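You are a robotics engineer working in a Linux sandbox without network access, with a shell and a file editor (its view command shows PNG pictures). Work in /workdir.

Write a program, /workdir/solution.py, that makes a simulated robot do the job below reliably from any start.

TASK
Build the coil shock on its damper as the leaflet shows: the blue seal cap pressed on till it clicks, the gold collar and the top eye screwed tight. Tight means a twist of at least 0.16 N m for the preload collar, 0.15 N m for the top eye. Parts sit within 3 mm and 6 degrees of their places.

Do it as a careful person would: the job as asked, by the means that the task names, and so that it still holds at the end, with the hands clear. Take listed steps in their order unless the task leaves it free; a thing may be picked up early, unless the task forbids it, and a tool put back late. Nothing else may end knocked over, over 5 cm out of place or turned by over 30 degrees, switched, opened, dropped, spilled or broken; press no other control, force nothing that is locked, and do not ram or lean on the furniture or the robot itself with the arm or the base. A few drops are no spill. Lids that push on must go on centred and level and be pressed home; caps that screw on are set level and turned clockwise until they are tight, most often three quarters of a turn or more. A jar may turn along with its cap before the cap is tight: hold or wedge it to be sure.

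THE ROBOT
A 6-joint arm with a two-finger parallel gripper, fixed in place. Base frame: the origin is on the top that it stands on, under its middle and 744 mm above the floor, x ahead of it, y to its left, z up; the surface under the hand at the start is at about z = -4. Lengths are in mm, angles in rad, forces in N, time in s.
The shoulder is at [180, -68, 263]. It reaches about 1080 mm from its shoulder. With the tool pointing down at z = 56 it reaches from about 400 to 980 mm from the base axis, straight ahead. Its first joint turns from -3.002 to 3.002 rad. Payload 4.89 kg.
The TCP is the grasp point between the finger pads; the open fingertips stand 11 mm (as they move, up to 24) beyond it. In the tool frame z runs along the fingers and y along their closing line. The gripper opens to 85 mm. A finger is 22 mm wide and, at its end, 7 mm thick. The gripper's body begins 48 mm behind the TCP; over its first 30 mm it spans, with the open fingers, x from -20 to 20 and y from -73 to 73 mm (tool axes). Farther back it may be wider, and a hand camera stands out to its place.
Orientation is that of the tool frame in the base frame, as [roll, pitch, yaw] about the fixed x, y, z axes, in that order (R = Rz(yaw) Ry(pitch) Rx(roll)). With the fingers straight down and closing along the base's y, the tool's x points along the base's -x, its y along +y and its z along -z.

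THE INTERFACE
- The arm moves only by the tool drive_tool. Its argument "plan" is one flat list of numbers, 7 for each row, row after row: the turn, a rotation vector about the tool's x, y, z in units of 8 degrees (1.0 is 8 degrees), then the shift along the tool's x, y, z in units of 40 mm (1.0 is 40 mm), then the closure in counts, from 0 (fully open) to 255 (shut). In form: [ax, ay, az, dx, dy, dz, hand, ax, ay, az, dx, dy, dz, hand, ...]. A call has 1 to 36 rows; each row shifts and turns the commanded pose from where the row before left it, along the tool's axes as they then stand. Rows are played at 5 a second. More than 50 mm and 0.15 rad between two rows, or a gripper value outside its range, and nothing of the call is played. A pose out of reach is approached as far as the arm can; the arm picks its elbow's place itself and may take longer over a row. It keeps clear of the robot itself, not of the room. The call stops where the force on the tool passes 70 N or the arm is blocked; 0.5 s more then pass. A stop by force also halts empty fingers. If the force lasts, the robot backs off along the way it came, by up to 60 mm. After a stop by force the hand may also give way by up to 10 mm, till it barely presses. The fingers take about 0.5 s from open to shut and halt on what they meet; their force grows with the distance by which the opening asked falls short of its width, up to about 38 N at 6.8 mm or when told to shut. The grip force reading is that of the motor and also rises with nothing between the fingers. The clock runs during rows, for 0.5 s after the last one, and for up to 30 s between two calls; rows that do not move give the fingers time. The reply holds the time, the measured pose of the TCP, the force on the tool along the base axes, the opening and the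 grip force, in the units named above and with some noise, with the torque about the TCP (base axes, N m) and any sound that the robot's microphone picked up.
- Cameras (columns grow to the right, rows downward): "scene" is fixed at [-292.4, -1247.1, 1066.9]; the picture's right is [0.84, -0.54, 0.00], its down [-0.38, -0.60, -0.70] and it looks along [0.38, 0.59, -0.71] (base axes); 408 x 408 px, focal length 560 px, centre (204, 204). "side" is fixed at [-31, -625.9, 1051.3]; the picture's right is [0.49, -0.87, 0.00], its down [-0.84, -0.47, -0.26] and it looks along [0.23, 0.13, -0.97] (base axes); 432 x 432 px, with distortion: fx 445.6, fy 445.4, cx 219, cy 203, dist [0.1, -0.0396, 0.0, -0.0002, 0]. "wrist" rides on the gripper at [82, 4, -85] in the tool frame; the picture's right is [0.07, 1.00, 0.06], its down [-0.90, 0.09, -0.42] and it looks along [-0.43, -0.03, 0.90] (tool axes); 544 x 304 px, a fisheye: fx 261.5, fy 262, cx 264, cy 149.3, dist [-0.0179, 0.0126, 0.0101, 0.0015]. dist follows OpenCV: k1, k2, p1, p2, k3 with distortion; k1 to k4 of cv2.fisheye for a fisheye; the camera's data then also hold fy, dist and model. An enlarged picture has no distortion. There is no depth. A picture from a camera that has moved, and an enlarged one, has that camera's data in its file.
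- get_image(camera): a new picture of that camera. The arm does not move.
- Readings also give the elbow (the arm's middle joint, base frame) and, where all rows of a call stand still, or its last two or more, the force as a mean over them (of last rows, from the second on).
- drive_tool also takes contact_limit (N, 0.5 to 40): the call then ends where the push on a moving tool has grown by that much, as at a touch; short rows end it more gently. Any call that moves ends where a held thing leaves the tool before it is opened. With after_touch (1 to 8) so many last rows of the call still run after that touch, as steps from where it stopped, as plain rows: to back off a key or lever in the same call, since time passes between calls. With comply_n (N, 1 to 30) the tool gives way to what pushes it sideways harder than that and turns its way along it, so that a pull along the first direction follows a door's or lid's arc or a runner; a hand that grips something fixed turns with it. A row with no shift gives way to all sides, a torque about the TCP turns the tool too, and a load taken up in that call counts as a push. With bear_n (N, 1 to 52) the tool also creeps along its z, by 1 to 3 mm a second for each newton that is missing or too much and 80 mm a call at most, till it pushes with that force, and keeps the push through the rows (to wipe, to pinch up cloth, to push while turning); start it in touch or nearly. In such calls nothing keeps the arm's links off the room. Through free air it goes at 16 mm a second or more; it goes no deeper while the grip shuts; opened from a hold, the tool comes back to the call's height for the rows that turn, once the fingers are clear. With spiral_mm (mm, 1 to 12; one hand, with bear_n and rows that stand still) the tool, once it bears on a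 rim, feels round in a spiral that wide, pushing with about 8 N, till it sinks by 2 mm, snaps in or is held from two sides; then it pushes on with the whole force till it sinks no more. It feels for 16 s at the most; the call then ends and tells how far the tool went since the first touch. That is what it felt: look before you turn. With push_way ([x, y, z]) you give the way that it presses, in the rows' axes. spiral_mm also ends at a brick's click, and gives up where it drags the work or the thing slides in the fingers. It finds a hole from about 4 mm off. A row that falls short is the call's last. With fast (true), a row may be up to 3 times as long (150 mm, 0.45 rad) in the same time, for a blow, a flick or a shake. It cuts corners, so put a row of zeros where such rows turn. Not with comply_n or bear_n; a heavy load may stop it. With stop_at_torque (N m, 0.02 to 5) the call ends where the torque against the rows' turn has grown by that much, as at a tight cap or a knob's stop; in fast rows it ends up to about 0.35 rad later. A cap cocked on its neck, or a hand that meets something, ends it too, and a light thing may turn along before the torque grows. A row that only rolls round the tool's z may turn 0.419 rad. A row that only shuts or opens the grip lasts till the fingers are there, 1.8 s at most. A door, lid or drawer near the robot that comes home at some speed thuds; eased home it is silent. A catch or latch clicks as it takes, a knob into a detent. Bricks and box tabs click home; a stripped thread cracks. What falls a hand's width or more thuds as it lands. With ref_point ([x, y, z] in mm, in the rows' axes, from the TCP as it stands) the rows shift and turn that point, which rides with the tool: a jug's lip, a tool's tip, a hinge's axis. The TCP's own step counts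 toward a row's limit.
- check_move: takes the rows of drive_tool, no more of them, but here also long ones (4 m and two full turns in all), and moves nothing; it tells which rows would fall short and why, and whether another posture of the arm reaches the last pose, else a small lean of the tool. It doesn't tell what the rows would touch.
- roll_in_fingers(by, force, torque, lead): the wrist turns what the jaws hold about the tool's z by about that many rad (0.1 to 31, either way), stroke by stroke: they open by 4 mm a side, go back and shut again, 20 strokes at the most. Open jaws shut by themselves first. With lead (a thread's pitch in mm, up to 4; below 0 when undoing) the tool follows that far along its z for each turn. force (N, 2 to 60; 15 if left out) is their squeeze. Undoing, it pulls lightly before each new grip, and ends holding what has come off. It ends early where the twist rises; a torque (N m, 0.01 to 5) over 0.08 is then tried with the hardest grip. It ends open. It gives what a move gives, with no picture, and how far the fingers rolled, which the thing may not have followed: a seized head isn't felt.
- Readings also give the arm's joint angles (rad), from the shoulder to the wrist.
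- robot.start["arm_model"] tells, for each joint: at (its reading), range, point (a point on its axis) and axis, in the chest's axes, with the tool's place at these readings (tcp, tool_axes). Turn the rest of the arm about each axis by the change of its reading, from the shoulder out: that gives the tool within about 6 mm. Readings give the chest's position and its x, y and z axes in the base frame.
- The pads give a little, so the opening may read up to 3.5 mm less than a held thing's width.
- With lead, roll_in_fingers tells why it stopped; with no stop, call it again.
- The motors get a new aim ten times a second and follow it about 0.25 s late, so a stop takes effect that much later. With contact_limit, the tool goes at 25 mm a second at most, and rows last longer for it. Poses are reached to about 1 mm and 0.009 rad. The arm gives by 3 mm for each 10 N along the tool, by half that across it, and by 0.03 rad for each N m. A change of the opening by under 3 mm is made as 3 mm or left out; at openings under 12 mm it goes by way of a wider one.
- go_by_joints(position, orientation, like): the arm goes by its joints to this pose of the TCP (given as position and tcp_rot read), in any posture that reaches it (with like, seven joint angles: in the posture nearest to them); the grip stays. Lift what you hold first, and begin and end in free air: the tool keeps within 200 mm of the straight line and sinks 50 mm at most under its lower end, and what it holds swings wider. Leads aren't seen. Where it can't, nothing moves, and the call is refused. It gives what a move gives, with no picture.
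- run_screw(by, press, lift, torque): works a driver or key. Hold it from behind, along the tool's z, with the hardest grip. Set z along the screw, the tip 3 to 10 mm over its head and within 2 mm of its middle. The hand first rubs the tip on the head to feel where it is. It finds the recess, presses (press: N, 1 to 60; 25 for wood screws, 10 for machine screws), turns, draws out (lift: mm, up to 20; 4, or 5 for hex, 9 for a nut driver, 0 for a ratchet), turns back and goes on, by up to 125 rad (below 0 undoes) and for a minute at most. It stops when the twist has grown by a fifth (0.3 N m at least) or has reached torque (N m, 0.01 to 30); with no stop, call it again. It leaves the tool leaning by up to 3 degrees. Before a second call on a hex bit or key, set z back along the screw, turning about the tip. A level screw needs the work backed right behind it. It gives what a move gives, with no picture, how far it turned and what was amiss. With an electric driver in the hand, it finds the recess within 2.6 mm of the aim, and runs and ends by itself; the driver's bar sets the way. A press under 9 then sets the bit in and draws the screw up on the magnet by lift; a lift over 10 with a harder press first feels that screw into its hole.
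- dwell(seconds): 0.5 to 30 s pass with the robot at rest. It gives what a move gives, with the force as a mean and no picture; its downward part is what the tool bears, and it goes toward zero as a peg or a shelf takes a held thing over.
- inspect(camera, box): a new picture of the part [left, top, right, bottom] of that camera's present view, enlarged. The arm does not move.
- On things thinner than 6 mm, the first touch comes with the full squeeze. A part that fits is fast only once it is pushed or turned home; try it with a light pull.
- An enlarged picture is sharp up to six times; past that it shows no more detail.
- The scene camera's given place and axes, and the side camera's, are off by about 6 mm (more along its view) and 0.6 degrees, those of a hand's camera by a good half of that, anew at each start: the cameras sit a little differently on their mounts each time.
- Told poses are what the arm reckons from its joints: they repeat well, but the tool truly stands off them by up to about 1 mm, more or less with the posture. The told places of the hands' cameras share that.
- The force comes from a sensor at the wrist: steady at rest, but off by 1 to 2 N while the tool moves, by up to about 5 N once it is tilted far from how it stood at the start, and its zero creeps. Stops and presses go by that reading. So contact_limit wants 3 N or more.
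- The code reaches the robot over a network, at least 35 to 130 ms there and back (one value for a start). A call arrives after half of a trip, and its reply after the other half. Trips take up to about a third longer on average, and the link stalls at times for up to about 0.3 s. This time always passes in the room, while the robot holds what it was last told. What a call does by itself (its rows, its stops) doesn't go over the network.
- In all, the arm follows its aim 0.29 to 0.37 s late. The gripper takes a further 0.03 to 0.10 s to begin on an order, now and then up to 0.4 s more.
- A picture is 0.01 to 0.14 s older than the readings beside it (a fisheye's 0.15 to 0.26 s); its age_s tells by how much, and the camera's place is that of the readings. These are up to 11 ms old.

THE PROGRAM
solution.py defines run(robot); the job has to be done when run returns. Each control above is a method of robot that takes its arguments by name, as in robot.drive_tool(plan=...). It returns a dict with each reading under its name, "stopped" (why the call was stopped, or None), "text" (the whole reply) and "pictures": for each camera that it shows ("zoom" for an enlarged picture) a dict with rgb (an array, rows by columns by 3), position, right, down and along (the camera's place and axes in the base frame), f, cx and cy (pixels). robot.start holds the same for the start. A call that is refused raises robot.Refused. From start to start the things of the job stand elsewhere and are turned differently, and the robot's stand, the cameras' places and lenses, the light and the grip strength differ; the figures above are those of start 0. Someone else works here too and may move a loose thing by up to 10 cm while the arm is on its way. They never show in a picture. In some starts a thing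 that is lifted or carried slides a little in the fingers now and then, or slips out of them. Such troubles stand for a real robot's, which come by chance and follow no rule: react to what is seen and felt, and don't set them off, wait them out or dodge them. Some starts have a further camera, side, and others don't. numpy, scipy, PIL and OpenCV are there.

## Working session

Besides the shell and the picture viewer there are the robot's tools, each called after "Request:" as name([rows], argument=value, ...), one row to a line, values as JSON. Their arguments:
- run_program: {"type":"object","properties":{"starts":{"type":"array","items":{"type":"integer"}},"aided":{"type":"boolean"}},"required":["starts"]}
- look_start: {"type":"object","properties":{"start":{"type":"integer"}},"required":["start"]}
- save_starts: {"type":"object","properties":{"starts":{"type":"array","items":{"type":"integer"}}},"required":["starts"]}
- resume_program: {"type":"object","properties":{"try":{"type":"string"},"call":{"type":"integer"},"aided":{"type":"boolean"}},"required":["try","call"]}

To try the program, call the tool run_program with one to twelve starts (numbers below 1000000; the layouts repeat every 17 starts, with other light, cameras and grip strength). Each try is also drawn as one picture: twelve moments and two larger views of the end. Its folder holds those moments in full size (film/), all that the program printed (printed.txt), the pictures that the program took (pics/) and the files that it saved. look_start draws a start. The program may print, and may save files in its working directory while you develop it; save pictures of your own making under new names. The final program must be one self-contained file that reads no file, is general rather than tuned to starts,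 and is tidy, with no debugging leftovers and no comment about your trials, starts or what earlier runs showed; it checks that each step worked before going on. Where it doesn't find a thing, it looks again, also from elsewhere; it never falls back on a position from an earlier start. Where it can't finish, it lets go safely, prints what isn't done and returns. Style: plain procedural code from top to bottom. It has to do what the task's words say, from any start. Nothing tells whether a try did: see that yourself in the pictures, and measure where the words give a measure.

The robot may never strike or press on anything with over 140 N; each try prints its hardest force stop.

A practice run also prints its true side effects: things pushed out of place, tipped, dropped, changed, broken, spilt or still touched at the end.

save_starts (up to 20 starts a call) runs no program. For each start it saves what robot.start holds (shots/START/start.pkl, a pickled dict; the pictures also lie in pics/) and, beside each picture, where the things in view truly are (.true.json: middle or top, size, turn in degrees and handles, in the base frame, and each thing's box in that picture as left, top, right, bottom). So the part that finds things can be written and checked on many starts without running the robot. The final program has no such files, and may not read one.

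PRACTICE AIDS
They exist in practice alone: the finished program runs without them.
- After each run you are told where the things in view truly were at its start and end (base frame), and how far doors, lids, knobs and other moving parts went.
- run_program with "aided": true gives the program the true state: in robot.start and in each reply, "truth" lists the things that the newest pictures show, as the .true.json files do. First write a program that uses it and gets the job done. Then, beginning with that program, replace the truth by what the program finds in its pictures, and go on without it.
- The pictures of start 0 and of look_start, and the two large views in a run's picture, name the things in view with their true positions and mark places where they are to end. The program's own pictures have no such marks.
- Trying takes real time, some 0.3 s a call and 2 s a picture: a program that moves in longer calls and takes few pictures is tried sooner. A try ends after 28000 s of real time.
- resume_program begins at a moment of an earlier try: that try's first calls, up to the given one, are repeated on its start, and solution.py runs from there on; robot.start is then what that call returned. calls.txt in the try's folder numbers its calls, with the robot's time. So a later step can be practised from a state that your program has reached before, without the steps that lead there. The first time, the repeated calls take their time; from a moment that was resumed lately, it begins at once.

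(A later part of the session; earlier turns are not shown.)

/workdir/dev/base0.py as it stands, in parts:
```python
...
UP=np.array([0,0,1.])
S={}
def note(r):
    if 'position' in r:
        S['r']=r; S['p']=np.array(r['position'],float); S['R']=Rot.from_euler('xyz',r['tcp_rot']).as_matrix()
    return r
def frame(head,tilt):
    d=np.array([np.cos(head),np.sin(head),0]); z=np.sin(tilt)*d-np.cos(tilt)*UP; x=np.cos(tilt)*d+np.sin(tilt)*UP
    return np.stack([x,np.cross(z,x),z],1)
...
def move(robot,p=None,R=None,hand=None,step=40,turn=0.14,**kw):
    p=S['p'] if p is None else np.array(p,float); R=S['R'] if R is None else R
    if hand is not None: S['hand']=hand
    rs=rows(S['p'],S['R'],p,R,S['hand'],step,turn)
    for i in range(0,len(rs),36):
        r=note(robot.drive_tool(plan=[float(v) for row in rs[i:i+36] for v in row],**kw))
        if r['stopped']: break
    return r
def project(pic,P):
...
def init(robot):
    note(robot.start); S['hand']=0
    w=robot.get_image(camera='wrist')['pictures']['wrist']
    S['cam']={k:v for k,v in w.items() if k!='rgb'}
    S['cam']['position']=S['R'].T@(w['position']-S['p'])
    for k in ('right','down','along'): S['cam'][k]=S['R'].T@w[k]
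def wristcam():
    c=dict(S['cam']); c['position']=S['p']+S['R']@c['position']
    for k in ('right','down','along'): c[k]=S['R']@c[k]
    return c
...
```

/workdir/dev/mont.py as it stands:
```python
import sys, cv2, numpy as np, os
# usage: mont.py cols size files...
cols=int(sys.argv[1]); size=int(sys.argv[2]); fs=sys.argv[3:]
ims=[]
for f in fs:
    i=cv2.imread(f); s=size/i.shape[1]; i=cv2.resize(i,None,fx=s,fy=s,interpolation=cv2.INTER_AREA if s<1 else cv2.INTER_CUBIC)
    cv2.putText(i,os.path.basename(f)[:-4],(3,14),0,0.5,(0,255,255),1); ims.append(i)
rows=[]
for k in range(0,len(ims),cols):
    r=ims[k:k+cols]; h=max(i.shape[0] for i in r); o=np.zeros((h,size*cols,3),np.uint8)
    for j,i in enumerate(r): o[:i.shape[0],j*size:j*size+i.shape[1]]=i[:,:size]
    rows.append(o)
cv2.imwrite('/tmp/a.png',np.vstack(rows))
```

View /tmp/a.png

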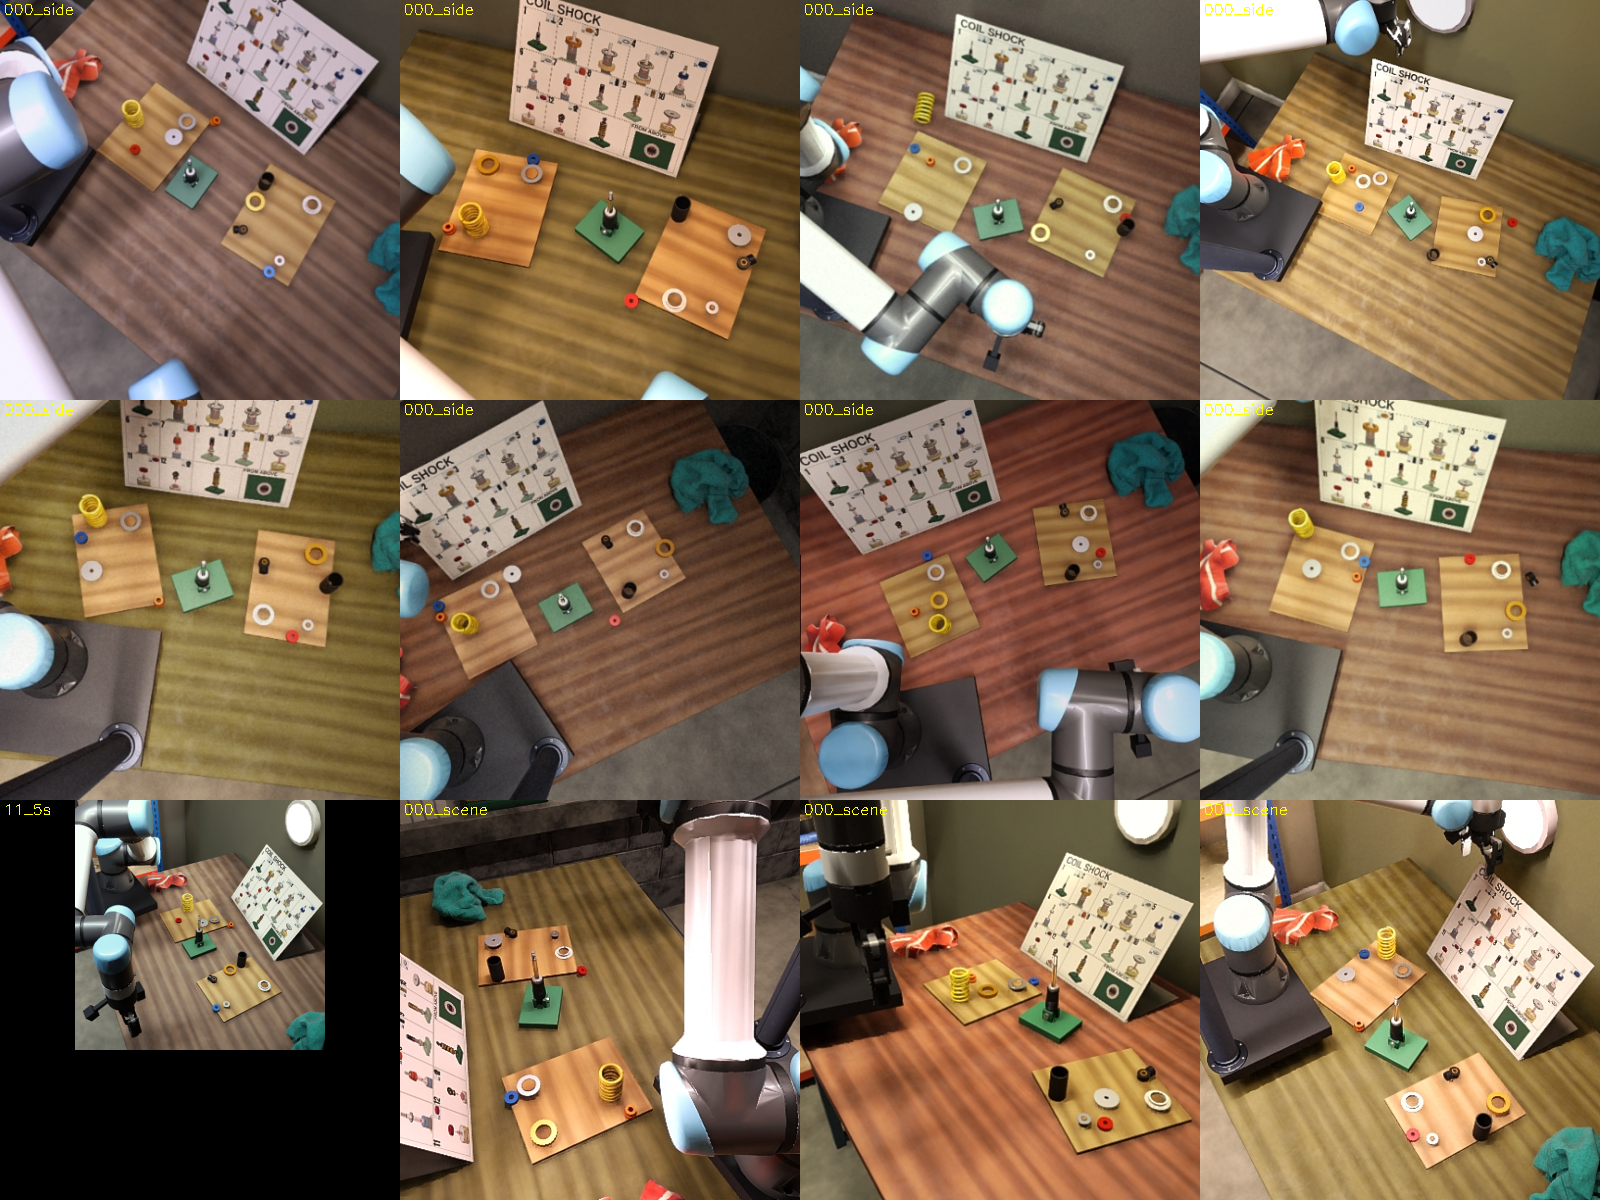

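```bash
cd /workdir; cat >> dev/base0.py <<'EOF'
def zoom(robot,P,half):
    c=wristcam(); u,v=project(c,P); h=min(151,half/np.linalg.norm(np.array(P)-c['position'])*c['f'])
    u=np.clip(u,h,544-h); v=np.clip(v,h,304-h)
    return robot.inspect(camera='wrist',box=[int(u-h),int(v-h),int(u+h),int(v+h)])
def longrows(poses,hand=0):
    p0,R0=S['p'],S['R']; out=[]
    for p,R in poses:
        out+=[*(np.degrees(Rot.from_matrix(R0.T@R).as_rotvec())/8),*(R0.T@(np.array(p)-p0)/40),hand]; p0,R0=np.array(p,float),R
    return [float(v) for v in out]
EOF
cat dev/base0.py > solution.py; cat >> solution.py <<'EOF'
import time
def run(robot):
    init(robot)
    T={t['name']:t for t in robot.start['truth']}
    D=np.array(T['shock damper']['centre']); D[2]=T['shock damper']['foot_top_z'][0]
    inward=np.arctan2(-D[1],60-D[0])
    move(robot,[0,-750,233])
    move(robot,D+[0,-100,260],frame(inward,np.radians(25)))
    for n,t in T.items():
        if n=='shock damper' or 'board' in n or 'leaflet' in n or 'size' not in t: continue
        c=np.array(t['centre']); inw=np.arctan2(-c[1],60-c[0])
        for k,(dh,el) in enumerate(((0,90),(0.0,50))):
            h=inw+dh
            if n=='top eye': h=0.3
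            R=frame(h,np.radians(25+(90-el)))
            d=np.array([np.cos(h),np.sin(h),0]); e=np.radians(el)
            dist=(300 if np.linalg.norm((c-D)[:2])<260 else 230)/np.sin(e)
            if n=='top eye' or n=='preload collar': dist=260
            cam=c+dist*(np.sin(e)*UP-np.cos(e)*d)
            p=cam-R@S['cam']['position']
            if np.linalg.norm((p-D)[:2])<130: p[2]=max(p[2],225)
            move(robot,[*S['p'][:2],240])
            move(robot,[*p[:2],240],R)
            r=move(robot,p,R); print(n,r.get('out of reach, approached as far as the arm can'))
            note(robot.dwell(seconds=0.5))
            zoom(robot,c,max(max(t['size'])*0.7,dist*0.173))
    move(robot,[*S['p'][:2],260])
    L=np.array([567,-488,129.])
    move(robot,[330,-560,270],frame(0.3,np.radians(60)))
    robot.get_image(camera='wrist')
    for dy in (-100,100):
      for dz in (-60,40):
        zoom(robot,L+[dy*0.2+dz*0.6,dy,dz],110)
    move(robot,D+[0,-100,260],frame(inward,np.radians(25)))
    out=[]; t0=time.time()
    for c in ([198,-216,15],[257,-188,15],[300,-347,15],[215,-451,60],[85,-491,10],[343,-725,15],[59,-819,15]):
        c=np.array(c,float); inw=np.arctan2(-c[1],60-c[0])
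        for tilt in (0,25,45,60,-35):
            line=''
            for dh in range(-150,151,30):
                R=frame(inw+np.radians(dh),np.radians(tilt))
                r=robot.check_move(plan=longrows([(S['p'],frame(inward+np.radians(dh),np.radians(tilt))),([*c[:2],240],R),(c,R)]))
                out.append((c,tilt,dh,{k:v for k,v in r.items() if k not in('truth',)}))
    print(time.time()-t0)
    pickle.dump(out,open('checks.pkl','wb'))
EOF
```

```text
(no output)
```

Request:
run_program(starts=[0], aided=true)

```text
start 0: the program ran to its end; ended at 151 s after 506 calls; force stops 0; side effects: none; picture: runs/005_start0/film.png
truly, at the start (base frame, mm): shock damper middle [215.0, -451.0, 89.0], turned 175.0 degrees; thrust washer middle [354.0, -357.0, 17.0], turned -104.0 degrees; spring seat middle [311.0, -749.0, 17.0], turned -48.0 degrees; bump washer middle [145.0, -740.0, 17.0], turned 99.0 degrees; bump stop middle [396.0, -422.0, 9.0], turned 38.0 degrees; dust sleeve middle [303.0, -620.0, 36.0], turned 52.0 degrees; coil spring middle [292.0, -231.0, 45.0], turned -177.0 degrees; spring retainer middle [300.0, -347.0, 9.0], turned -177.0 degrees; rebound ring middle [219.0, -275.0, 9.0], turned -123.0 degrees; preload collar middle [248.0, -620.0, 10.0], turned 1.0 degrees; seal cap middle [109.0, -730.0, 10.0], turned -2.0 degrees; top eye middle [166.0, -622.0, 14.0], turned 29.0 degrees
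truly, at the end (base frame, mm): shock damper middle [215.0, -451.0, 89.0], turned 175.0 degrees; thrust washer middle [354.0, -357.0, 17.0], turned -104.0 degrees; spring seat middle [311.0, -749.0, 17.0], turned -48.0 degrees; bump washer middle [145.0, -740.0, 17.0], turned 99.0 degrees; bump stop middle [396.0, -422.0, 9.0], turned 38.0 degrees; dust sleeve middle [303.0, -620.0, 36.0], turned 52.0 degrees; coil spring middle [292.0, -231.0, 45.0], turned -177.0 degrees; spring retainer middle [300.0, -347.0, 9.0], turned -177.0 degrees; rebound ring middle [219.0, -275.0, 9.0], turned -123.0 degrees; preload collar middle [248.0, -620.0, 10.0], turned 1.0 degrees; seal cap middle [109.0, -730.0, 10.0], turned -2.0 degrees; top eye middle [166.0, -622.0, 14.0], turned 29.0 degrees; collar board middle [233.0, -697.0, 8.0], turned -93.0 degrees; spring board middle [281.0, -298.0, 8.0], turned -98.0 degrees; shock leaflet middle [567.0, -488.0, 129.0], turned -102.0 degrees
thrust washer None
thrust washer row 1 (row 1: joint 3 at its end (1 is at the shoulder); short by 19.0 mm and 0.035 rad)
spring seat row 3 (row 3: joint 3 at its end (1 is at the shoulder); short by 11.0 mm and 0.017 rad)
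spring seat row 1 (row 1: joint 3 at its end (1 is at the shoulder); short by 36.0 mm and 0.052 rad)
bump washer None
bump washer row 1 (row 1: joint 3 at its end (1 is at the shoulder); short by 28.0 mm and 0.14 rad)
bump stop None
bump stop row 1 (row 1: joint 3 at its end (1 is at the shoulder); short by 39.0 mm and 0.14 rad)
dust sleeve None
dust sleeve row 1 (row 1: joint 3 at its end (1 is at the shoulder); short by 33.0 mm and 0.14 rad)
coil spring None
coil spring None
spring retainer None
spring retainer None
rebound ring None
rebound ring None
preload collar None
preload collar row 1 (row 1: joint 3 at its end (1 is at the shoulder); short by 36.0 mm and 0.105 rad)
seal cap None
seal cap row 1 (row 1: joint 3 at its end (1 is at the shoulder); short by 30.0 mm and 0.14 rad)
top eye None
top eye None
44.26540398597717
```

```bash
cd /workdir; python3 - <<'EOF'
import pickle,glob,re
o=pickle.load(open(glob.glob('runs/005_start0/**/checks.pkl',recursive=True)[0],'rb'))
seen=set()
for c,t,d,r in o:
    k=re.sub(r'[-\d.]+','#',r['text'])
    if k not in seen and len(seen)<7: seen.add(k); print(r)
last=None
for c,t,d,r in o:
    if (tuple(c),t)!=last: print(); print(c,t,end=':\t'); last=(tuple(c),t)
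    tx=r['text']; m=re.search(r'row (\d): (the arm would meet (\w+ \w+)|joint (\d)|(\w+ \w+))',tx)
    print('.   ' if not m else (m.group(1)+('J'+m.group(4) if m.group(4) else (m.group(3) or m.group(5)).split()[-1][:2])+' '),end='')
EOF
python3 dev/mont.py 4 400 $(ls runs/005_start0/pics/*zoom.png | head -22 | sed -n '1p;3p;5p;7p;9p;11p;12p;13p;14p;15p;16p;17p;19p;20p;21p;22p')
```

```text
{'stopped': None, 'text': "would fall short: row 3 (row 3: the arm would meet the robot's body; short by 104.0 mm and 0.0 rad; no clear posture reaches the last pose from here; it does with the tool turned by [-0.227, 0.122, 0.0] rad about the base axes)", 'would fall short': "row 3 (row 3: the arm would meet the robot's body; short by 104.0 mm and 0.0 rad; no clear posture reaches the last pose from here; it does with the tool turned by [-0.227, 0.122, 0.0] rad about the base axes)", 'pictures': {}}
{'stopped': None, 'text': 'would fall short: row 2, 3 (row 2: joint 6 at its end (1 is at the shoulder); short by 108.0 mm and 0.087 rad; no clear posture reaches the last pose from here; it does with the tool turned by [0.262, 0.017, 0.0] rad about the base axes)', 'would fall short': 'row 2, 3 (row 2: joint 6 at its end (1 is at the shoulder); short by 108.0 mm and 0.087 rad; no clear posture reaches the last pose from here; it does with the tool turned by [0.262, 0.017, 0.0] rad about the base axes)', 'pictures': {}}
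{'stopped': None, 'text': "would fall short: row 2, 3 (row 2: the arm would meet the robot's body; short by 15.0 mm and 0.017 rad; no clear posture reaches the last pose from here; it does with the tool turned by [-0.122, 0.489, -0.157] rad about the base axes)", 'would fall short': "row 2, 3 (row 2: the arm would meet the robot's body; short by 15.0 mm and 0.017 rad; no clear posture reaches the last pose from here; it does with the tool turned by [-0.122, 0.489, -0.157] rad about the base axes)", 'pictures': {}}
{'stopped': None, 'text': "would fall short: row 3 (row 3: the arm would meet the robot's body; short by 100.0 mm and 0.0 rad; another posture of the arm reaches the last pose)", 'would fall short': "row 3 (row 3: the arm would meet the robot's body; short by 100.0 mm and 0.0 rad; another posture of the arm reaches the last pose)", 'pictures': {}}
{'stopped': None, 'text': 'every row is in reach', 'every row is in reach': '', 'pictures': {}}
{'stopped': None, 'text': 'would fall short: row 2, 3 (row 2: joint 6 at its end (1 is at the shoulder); short by 84.0 mm and 0.07 rad; no clear posture reaches the last pose from here)', 'would fall short': 'row 2, 3 (row 2: joint 6 at its end (1 is at the shoulder); short by 84.0 mm and 0.07 rad; no clear posture reaches the last pose from here)', 'pictures': {}}
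{'stopped': None, 'text': "would fall short: row 2, 3 (row 2: the arm would meet the robot's body; short by 285.0 mm and 0.209 rad; no clear posture reaches the last pose from here)", 'would fall short': "row 2, 3 (row 2: the arm would meet the robot's body; short by 285.0 mm and 0.209 rad; no clear posture reaches the last pose from here)", 'pictures': {}}

[ 198. -216.   15.] 0:	3ro 3ro 3ro 3ro 3ro 3ro 3ro 3ro 3ro 3ro 2J6 
[ 198. -216.   15.] 25:	2ro 2ro 3ro 3ro 3ro .   .   .   3ro 3ro 2J6 
[ 198. -216.   15.] 45:	2ro 2ro 2ro 3ro 3ro .   .   .   .   2ro 2ro 
[ 198. -216.   15.] 60:	2ro 2ro 2ro 3ro 3ro .   .   .   .   2ro 2ro 
[ 198. -216.   15.] -35:	.   .   .   3ro 2ro 2ro 2ro 2ro 2ro 3ro 2J6 
[ 257. -188.   15.] 0:	3ro 3ro 3ro 3ro 3ro 3ro 3ro 3ro 3ro 3ro 2J6 
[ 257. -188.   15.] 25:	3ro 3ro .   .   .   .   .   .   .   3ro 2J6 
[ 257. -188.   15.] 45:	2ro 2ro .   .   .   .   .   .   .   2ro 2ro 
[ 257. -188.   15.] 60:	2ro 2ro 3ro .   .   .   .   .   .   2ro 2ro 
[ 257. -188.   15.] -35:	.   .   .   3ro 2ro 2ro 2ro 2ro .   .   2J6 
[ 300. -347.   15.] 0:	.   .   .   .   .   .   .   .   .   .   .   
[ 300. -347.   15.] 25:	.   .   .   .   .   .   .   .   .   .   .   
[ 300. -347.   15.] 45:	3ro .   .   .   .   .   .   .   .   .   3ro 
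[ 300. -347.   15.] 60:	2ro 2ro .   .   .   .   .   .   .   .   3ro 
[ 300. -347.   15.] -35:	.   .   .   .   3ro 3ro .   .   .   .   .   
[ 215. -451.   60.] 0:	.   .   .   .   .   .   .   .   .   .   .   
[ 215. -451.   60.] 25:	.   .   .   .   .   .   .   .   .   .   .   
[ 215. -451.   60.] 45:	2ro 2ro .   .   .   .   .   .   .   .   3ro 
[ 215. -451.   60.] 60:	2ro 2ro 2ro .   .   .   .   .   .   .   3ro 
[ 215. -451.   60.] -35:	.   .   .   .   .   .   .   .   .   .   .   
[  85. -491.   10.] 0:	.   .   .   .   .   .   .   .   .   .   .   
[  85. -491.   10.] 25:	2ro 2ro 3ro 3ro .   .   .   .   .   .   .   
[  85. -491.   10.] 45:	2ro 2ro 2ro 2ro .   .   .   .   .   .   3ro 
[  85. -491.   10.] 60:	2ro 2ro 2ro 2ro .   .   .   .   .   .   3ro 
[  85. -491.   10.] -35:	.   .   .   .   .   2ro 2ro 2ro 2ro 2ro .   
[ 343. -725.   15.] 0:	.   .   .   .   .   .   .   .   .   .   .   
[ 343. -725.   15.] 25:	.   .   .   .   .   .   .   .   .   .   .   
[ 343. -725.   15.] 45:	.   .   .   .   2J3 2J3 2J3 .   .   .   .   
[ 343. -725.   15.] 60:	.   .   .   2J3 2J3 2J3 2J3 2J3 .   .   .   
[ 343. -725.   15.] -35:	2J3 .   .   .   .   .   .   .   .   .   2J3 
[  59. -819.   15.] 0:	.   .   .   .   .   .   .   .   .   .   .   
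[  59. -819.   15.] 25:	.   .   .   .   2J3 2J3 2J3 .   .   .   .   
[  59. -819.   15.] 45:	.   2ro .   2J3 2J3 2J3 2J3 2J3 .   .   .   
[  59. -819.   15.] 60:	2ro 2ro .   2J3 2J3 2J3 2J3 2J3 .   .   .   
[  59. -819.   15.] -35:	2J3 .   .   .   .   .   .   .   .   2J3 2J3 
```

View /tmp/a.png

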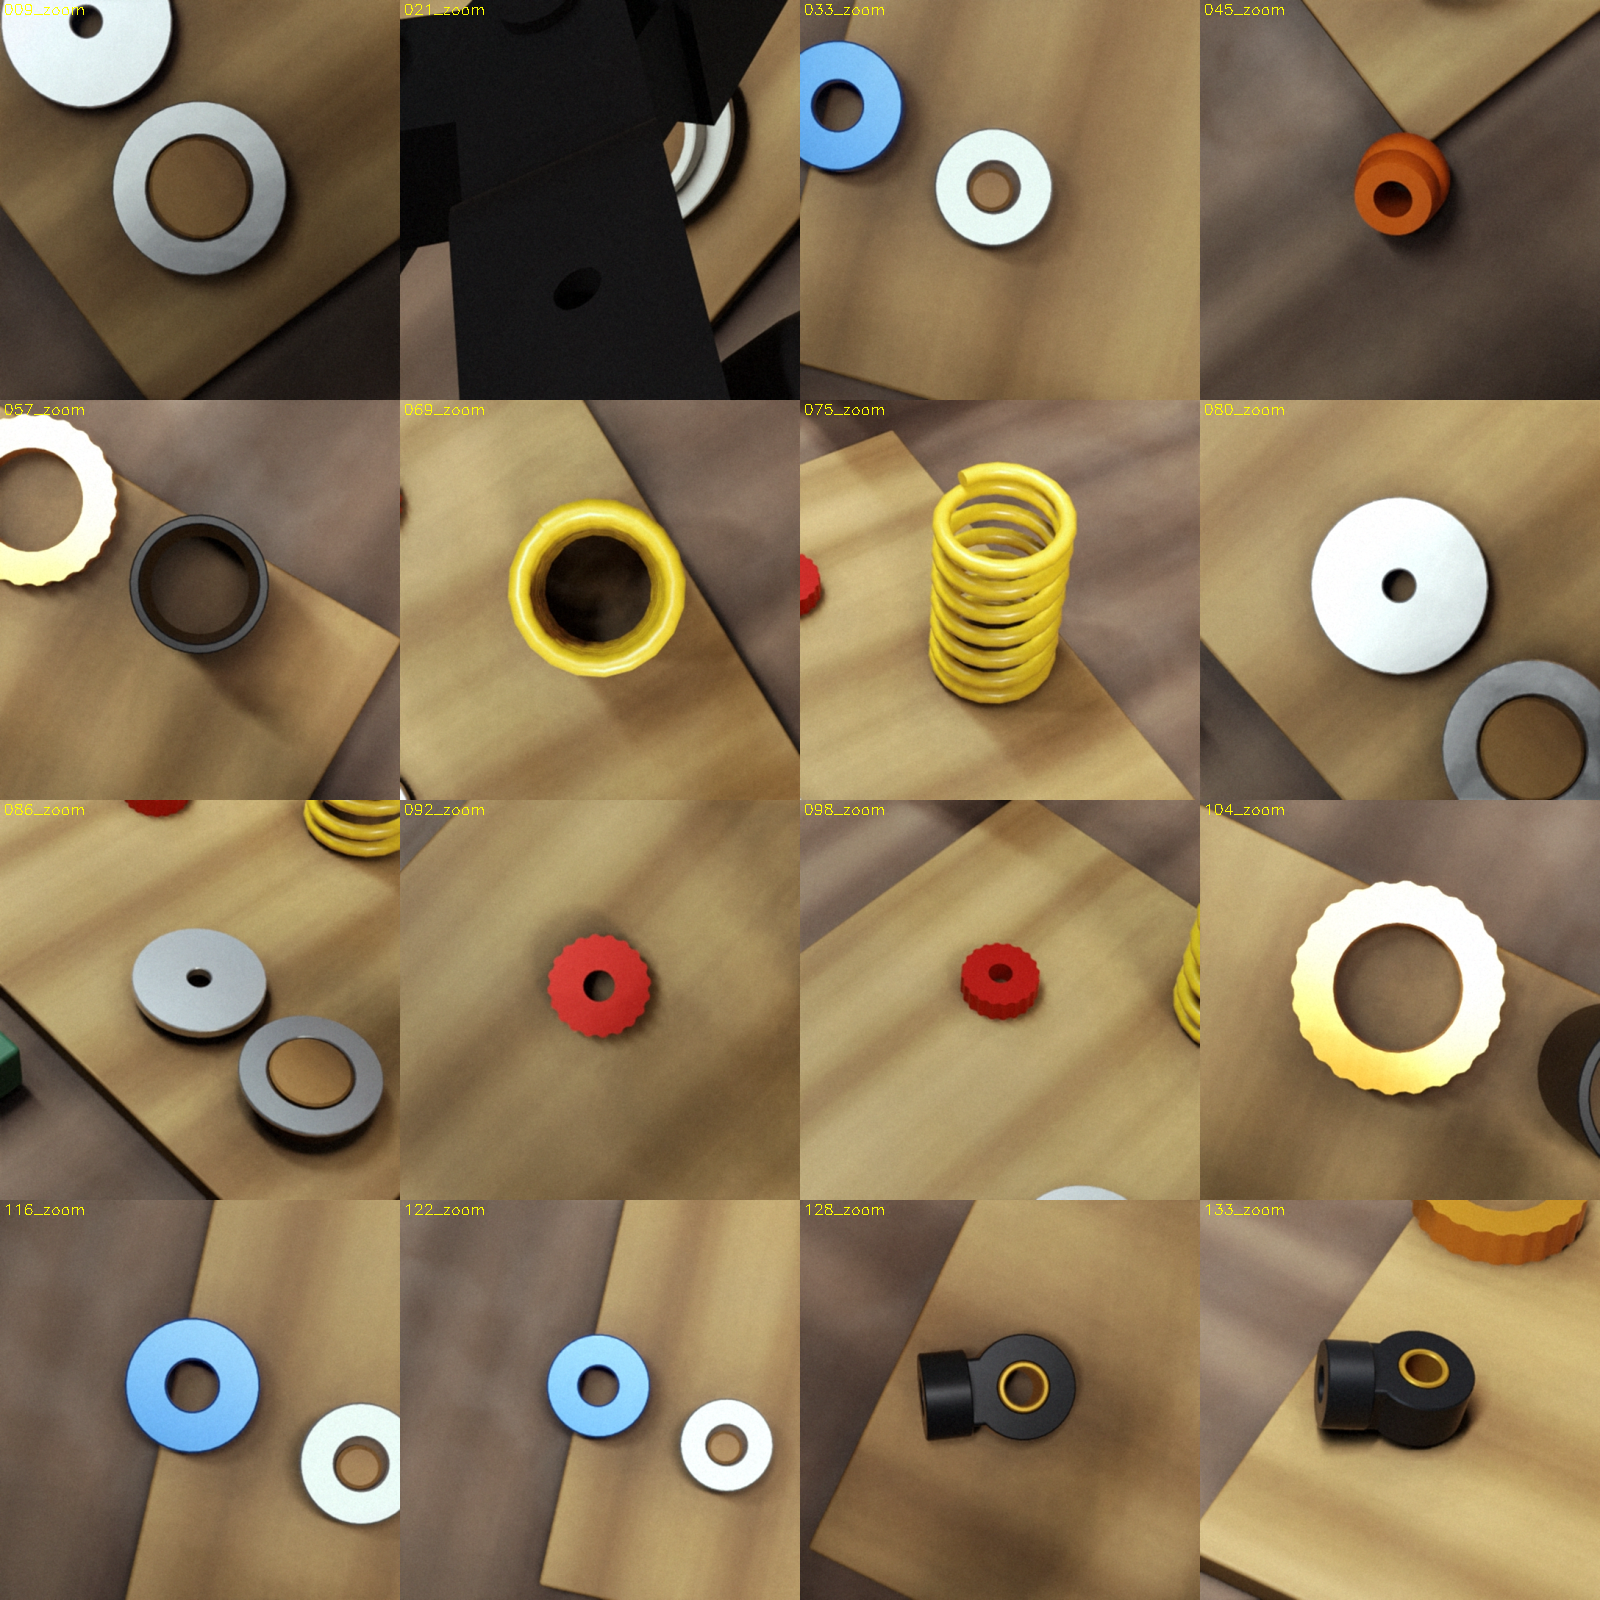

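```bash
cd /workdir; python3 dev/mont.py 2 700 $(ls runs/005_start0/pics/*zoom.png | tail -4)
```

```text
(no output)
```

View /tmp/a.png

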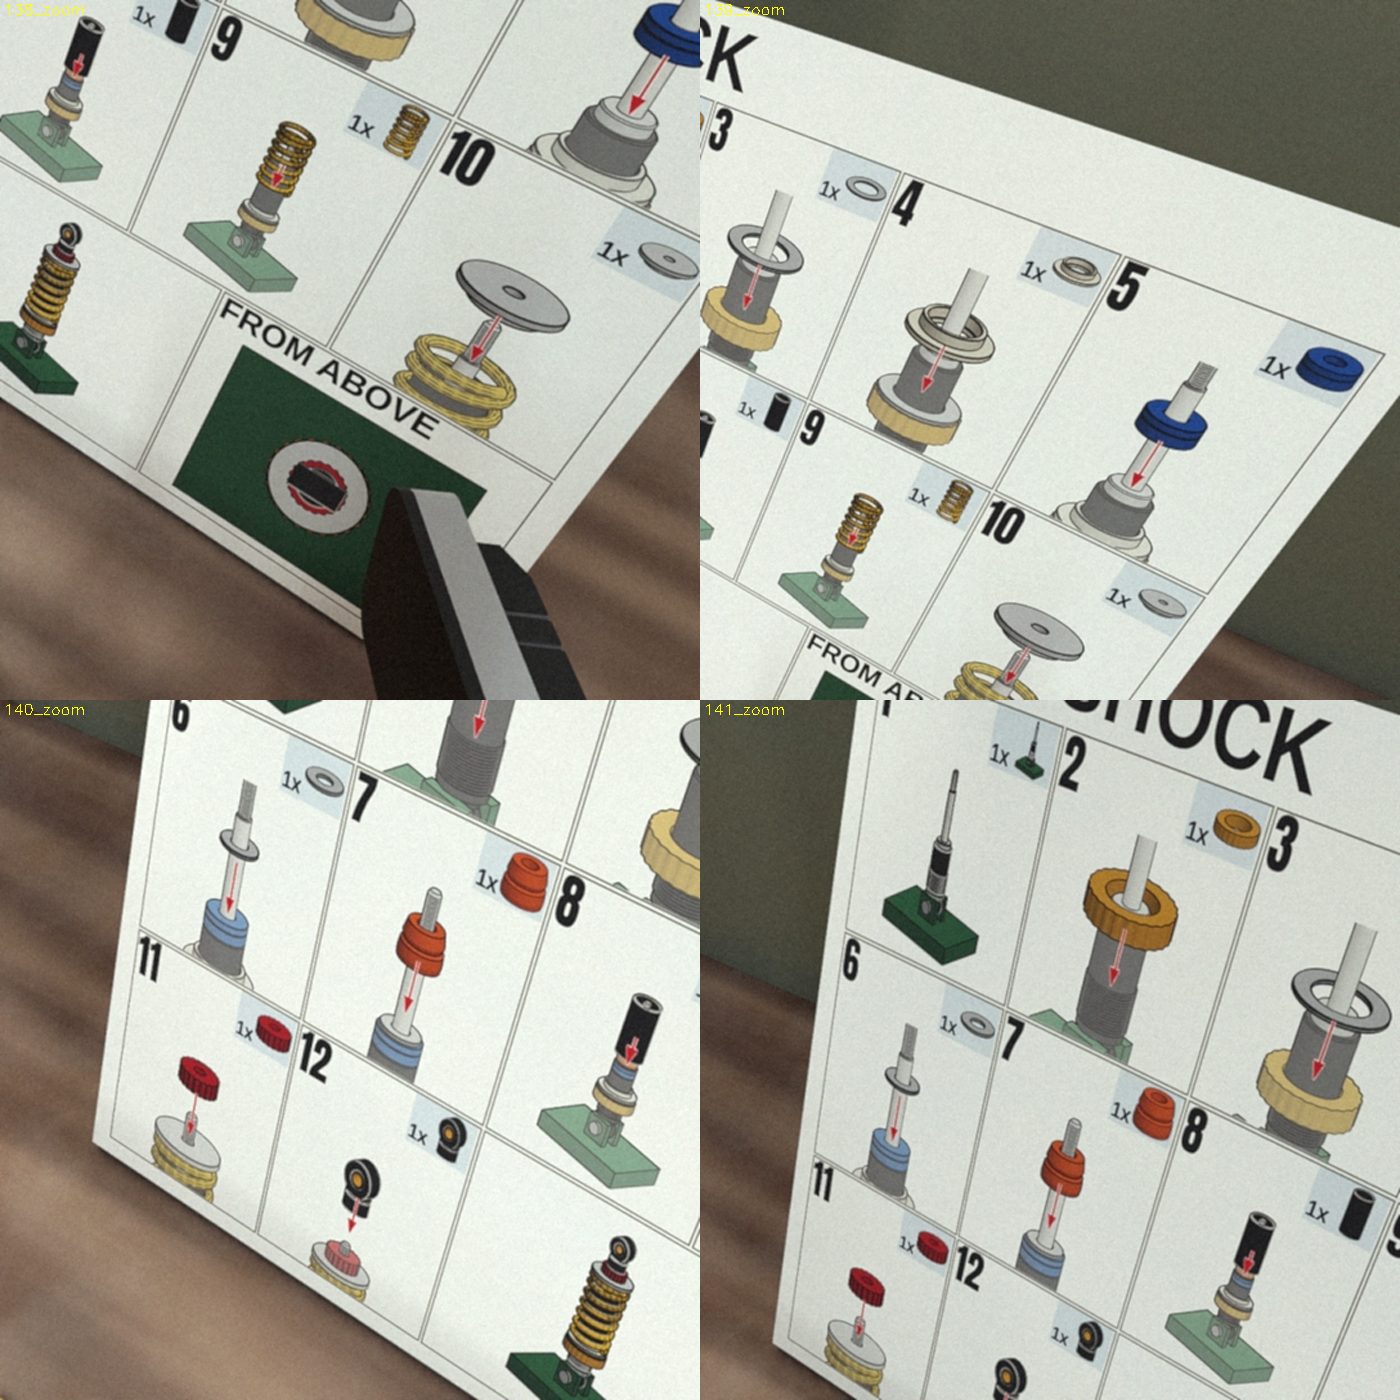

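Request:
save_starts(starts=[17,18,19,20,21,22,23,24,25,26,27,28,29,30,31,32,33,500000,777777,999999])

```text
shots/17: start.pkl, pics/000_scene.true.json, pics/000_wrist.true.json, pics/000_side.true.json
shots/18: start.pkl, pics/000_scene.true.json, pics/000_wrist.true.json, pics/000_side.true.json
shots/19: start.pkl, pics/000_scene.true.json, pics/000_wrist.true.json, pics/000_side.true.json
shots/20: start.pkl, pics/000_scene.true.json, pics/000_wrist.true.json, pics/000_side.true.json
shots/21: start.pkl, pics/000_scene.true.json, pics/000_wrist.true.json, pics/000_side.true.json
shots/22: start.pkl, pics/000_scene.true.json, pics/000_wrist.true.json, pics/000_side.true.json
shots/23: start.pkl, pics/000_scene.true.json, pics/000_wrist.true.json, pics/000_side.true.json
shots/24: start.pkl, pics/000_scene.true.json, pics/000_wrist.true.json, pics/000_side.true.json
shots/25: start.pkl, pics/000_scene.true.json, pics/000_wrist.true.json, pics/000_side.true.json
shots/26: start.pkl, pics/000_scene.true.json, pics/000_wrist.true.json, pics/000_side.true.json
shots/27: start.pkl, pics/000_scene.true.json, pics/000_wrist.true.json, pics/000_side.true.json
shots/28: start.pkl, pics/000_scene.true.json, pics/000_wrist.true.json, pics/000_side.true.json
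shots/29: start.pkl, pics/000_scene.true.json, pics/000_wrist.true.json, pics/000_side.true.json
shots/30: start.pkl, pics/000_scene.true.json, pics/000_wrist.true.json, pics/000_side.true.json
shots/31: start.pkl, pics/000_scene.true.json, pics/000_wrist.true.json, pics/000_side.true.json
shots/32: start.pkl, pics/000_scene.true.json, pics/000_wrist.true.json, pics/000_side.true.json
shots/33: start.pkl, pics/000_scene.true.json, pics/000_wrist.true.json, pics/000_side.true.json
shots/500000: start.pkl, pics/000_scene.true.json, pics/000_wrist.true.json, pics/000_side.true.json
shots/777777: start.pkl, pics/000_scene.true.json, pics/000_wrist.true.json, pics/000_side.true.json
shots/999999: start.pkl, pics/000_scene.true.json, pics/000_wrist.true.json, pics/000_side.true.json
```

```bash
cd /workdir; cat > dev/truth.py <<'EOF'
import json, glob, pickle
def truth(s):
    T={}
    for f in glob.glob(f'/workdir/shots/{s}/pics/*.true.json'):
        for t in json.load(open(f))['things']: T[t['name']]=t
    return T
def start(s): return pickle.load(open(f'/workdir/shots/{s}/start.pkl','rb'))
EOF
cd dev; python3 - <<'EOF'
from truth import *
import numpy as np
for s in list(range(17,34))+[500000,777777,999999]:
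    a,b=truth(s),truth(s%17); d=start(s)
    print(s,s%17,list(d['pictures']),d['position'],max(np.abs(np.array(a[n]['centre'])-b[n]['centre']).max() for n in a if n in b and 'centre' in a[n]),d['pictures']['scene']['position'])
EOF
```

```text
17 0 ['scene', 'wrist', 'side'] [-284.8, -721.5, 443.1] 0.0 [ -308.  -1160.9   750.9]
18 1 ['scene', 'wrist', 'side'] [223.9, -443.2, 348.5] 0.0 [-175.4 -883.6  793.3]
19 2 ['scene', 'wrist', 'side'] [431.7, -227.2, 307.8] 1.0 [   24.6 -1390.    798.8]
20 3 ['scene', 'wrist', 'side'] [203.4, 421.5, 354.5] 1.0 [ 755.2  -26.7 1087.8]
21 4 ['scene', 'wrist', 'side'] [116.4, 636.6, 349.4] 1.0 [ 563.7 1240.3  604.6]
22 5 ['scene', 'wrist', 'side'] [425.3, -207.7, 350.3] 0.0 [ -379.3 -1205.1  1040.5]
23 6 ['scene', 'wrist', 'side'] [-50.5, -558.2, 290.4] 0.0 [  246.9 -1013.9   806.1]
24 7 ['scene', 'wrist', 'side'] [-30.8, -560.0, 326.2] 0.0 [  304.4 -1101.1   731.9]
25 8 ['scene', 'wrist', 'side'] [397.8, -299.9, 333.1] 0.0 [ -49.2 -925.9  905.2]
26 9 ['scene', 'wrist', 'side'] [53.2, -625.2, 316.9] 1.0 [  -31.4 -1043.3   837.1]
27 10 ['scene', 'wrist', 'side'] [290.2, -339.6, 327.4] 0.0 [-154.2 -878.4  675.7]
28 11 ['scene', 'wrist', 'side'] [472.5, -80.4, 349.1] 1.0 [  61.2 -903.   732.4]
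29 12 ['scene', 'wrist', 'side'] [410.0, -309.5, 284.0] 1.0 [   55.4 -1028.    800.1]
30 13 ['scene', 'wrist', 'side'] [62.9, -459.7, 264.3] 0.0 [   81.1 -1150.5  1113.7]
31 14 ['scene', 'wrist', 'side'] [135.8, -421.5, 339.9] 1.0 [ -172.2 -1197.4   604.4]
32 15 ['scene', 'wrist', 'side'] [459.9, -103.5, 357.0] 1.0 [ -93.  -865.9  759.5]
33 16 ['scene', 'wrist', 'side'] [336.3, -385.4, 354.3] 1.0 [ -278.8 -1338.8   827.2]
500000 13 ['scene', 'wrist', 'side'] [564.5, -19.5, 354.3] 0.0 [  90.6 -998.1  746.5]
777777 10 ['scene', 'wrist', 'side'] [355.4, -354.5, 337.8] 0.0 [ -190.6 -1058.7  1023.1]
999999 8 ['scene', 'wrist', 'side'] [409.2, -443.9, 267.7] 0.0 [ -253.2 -1075.4  1159.1]
```

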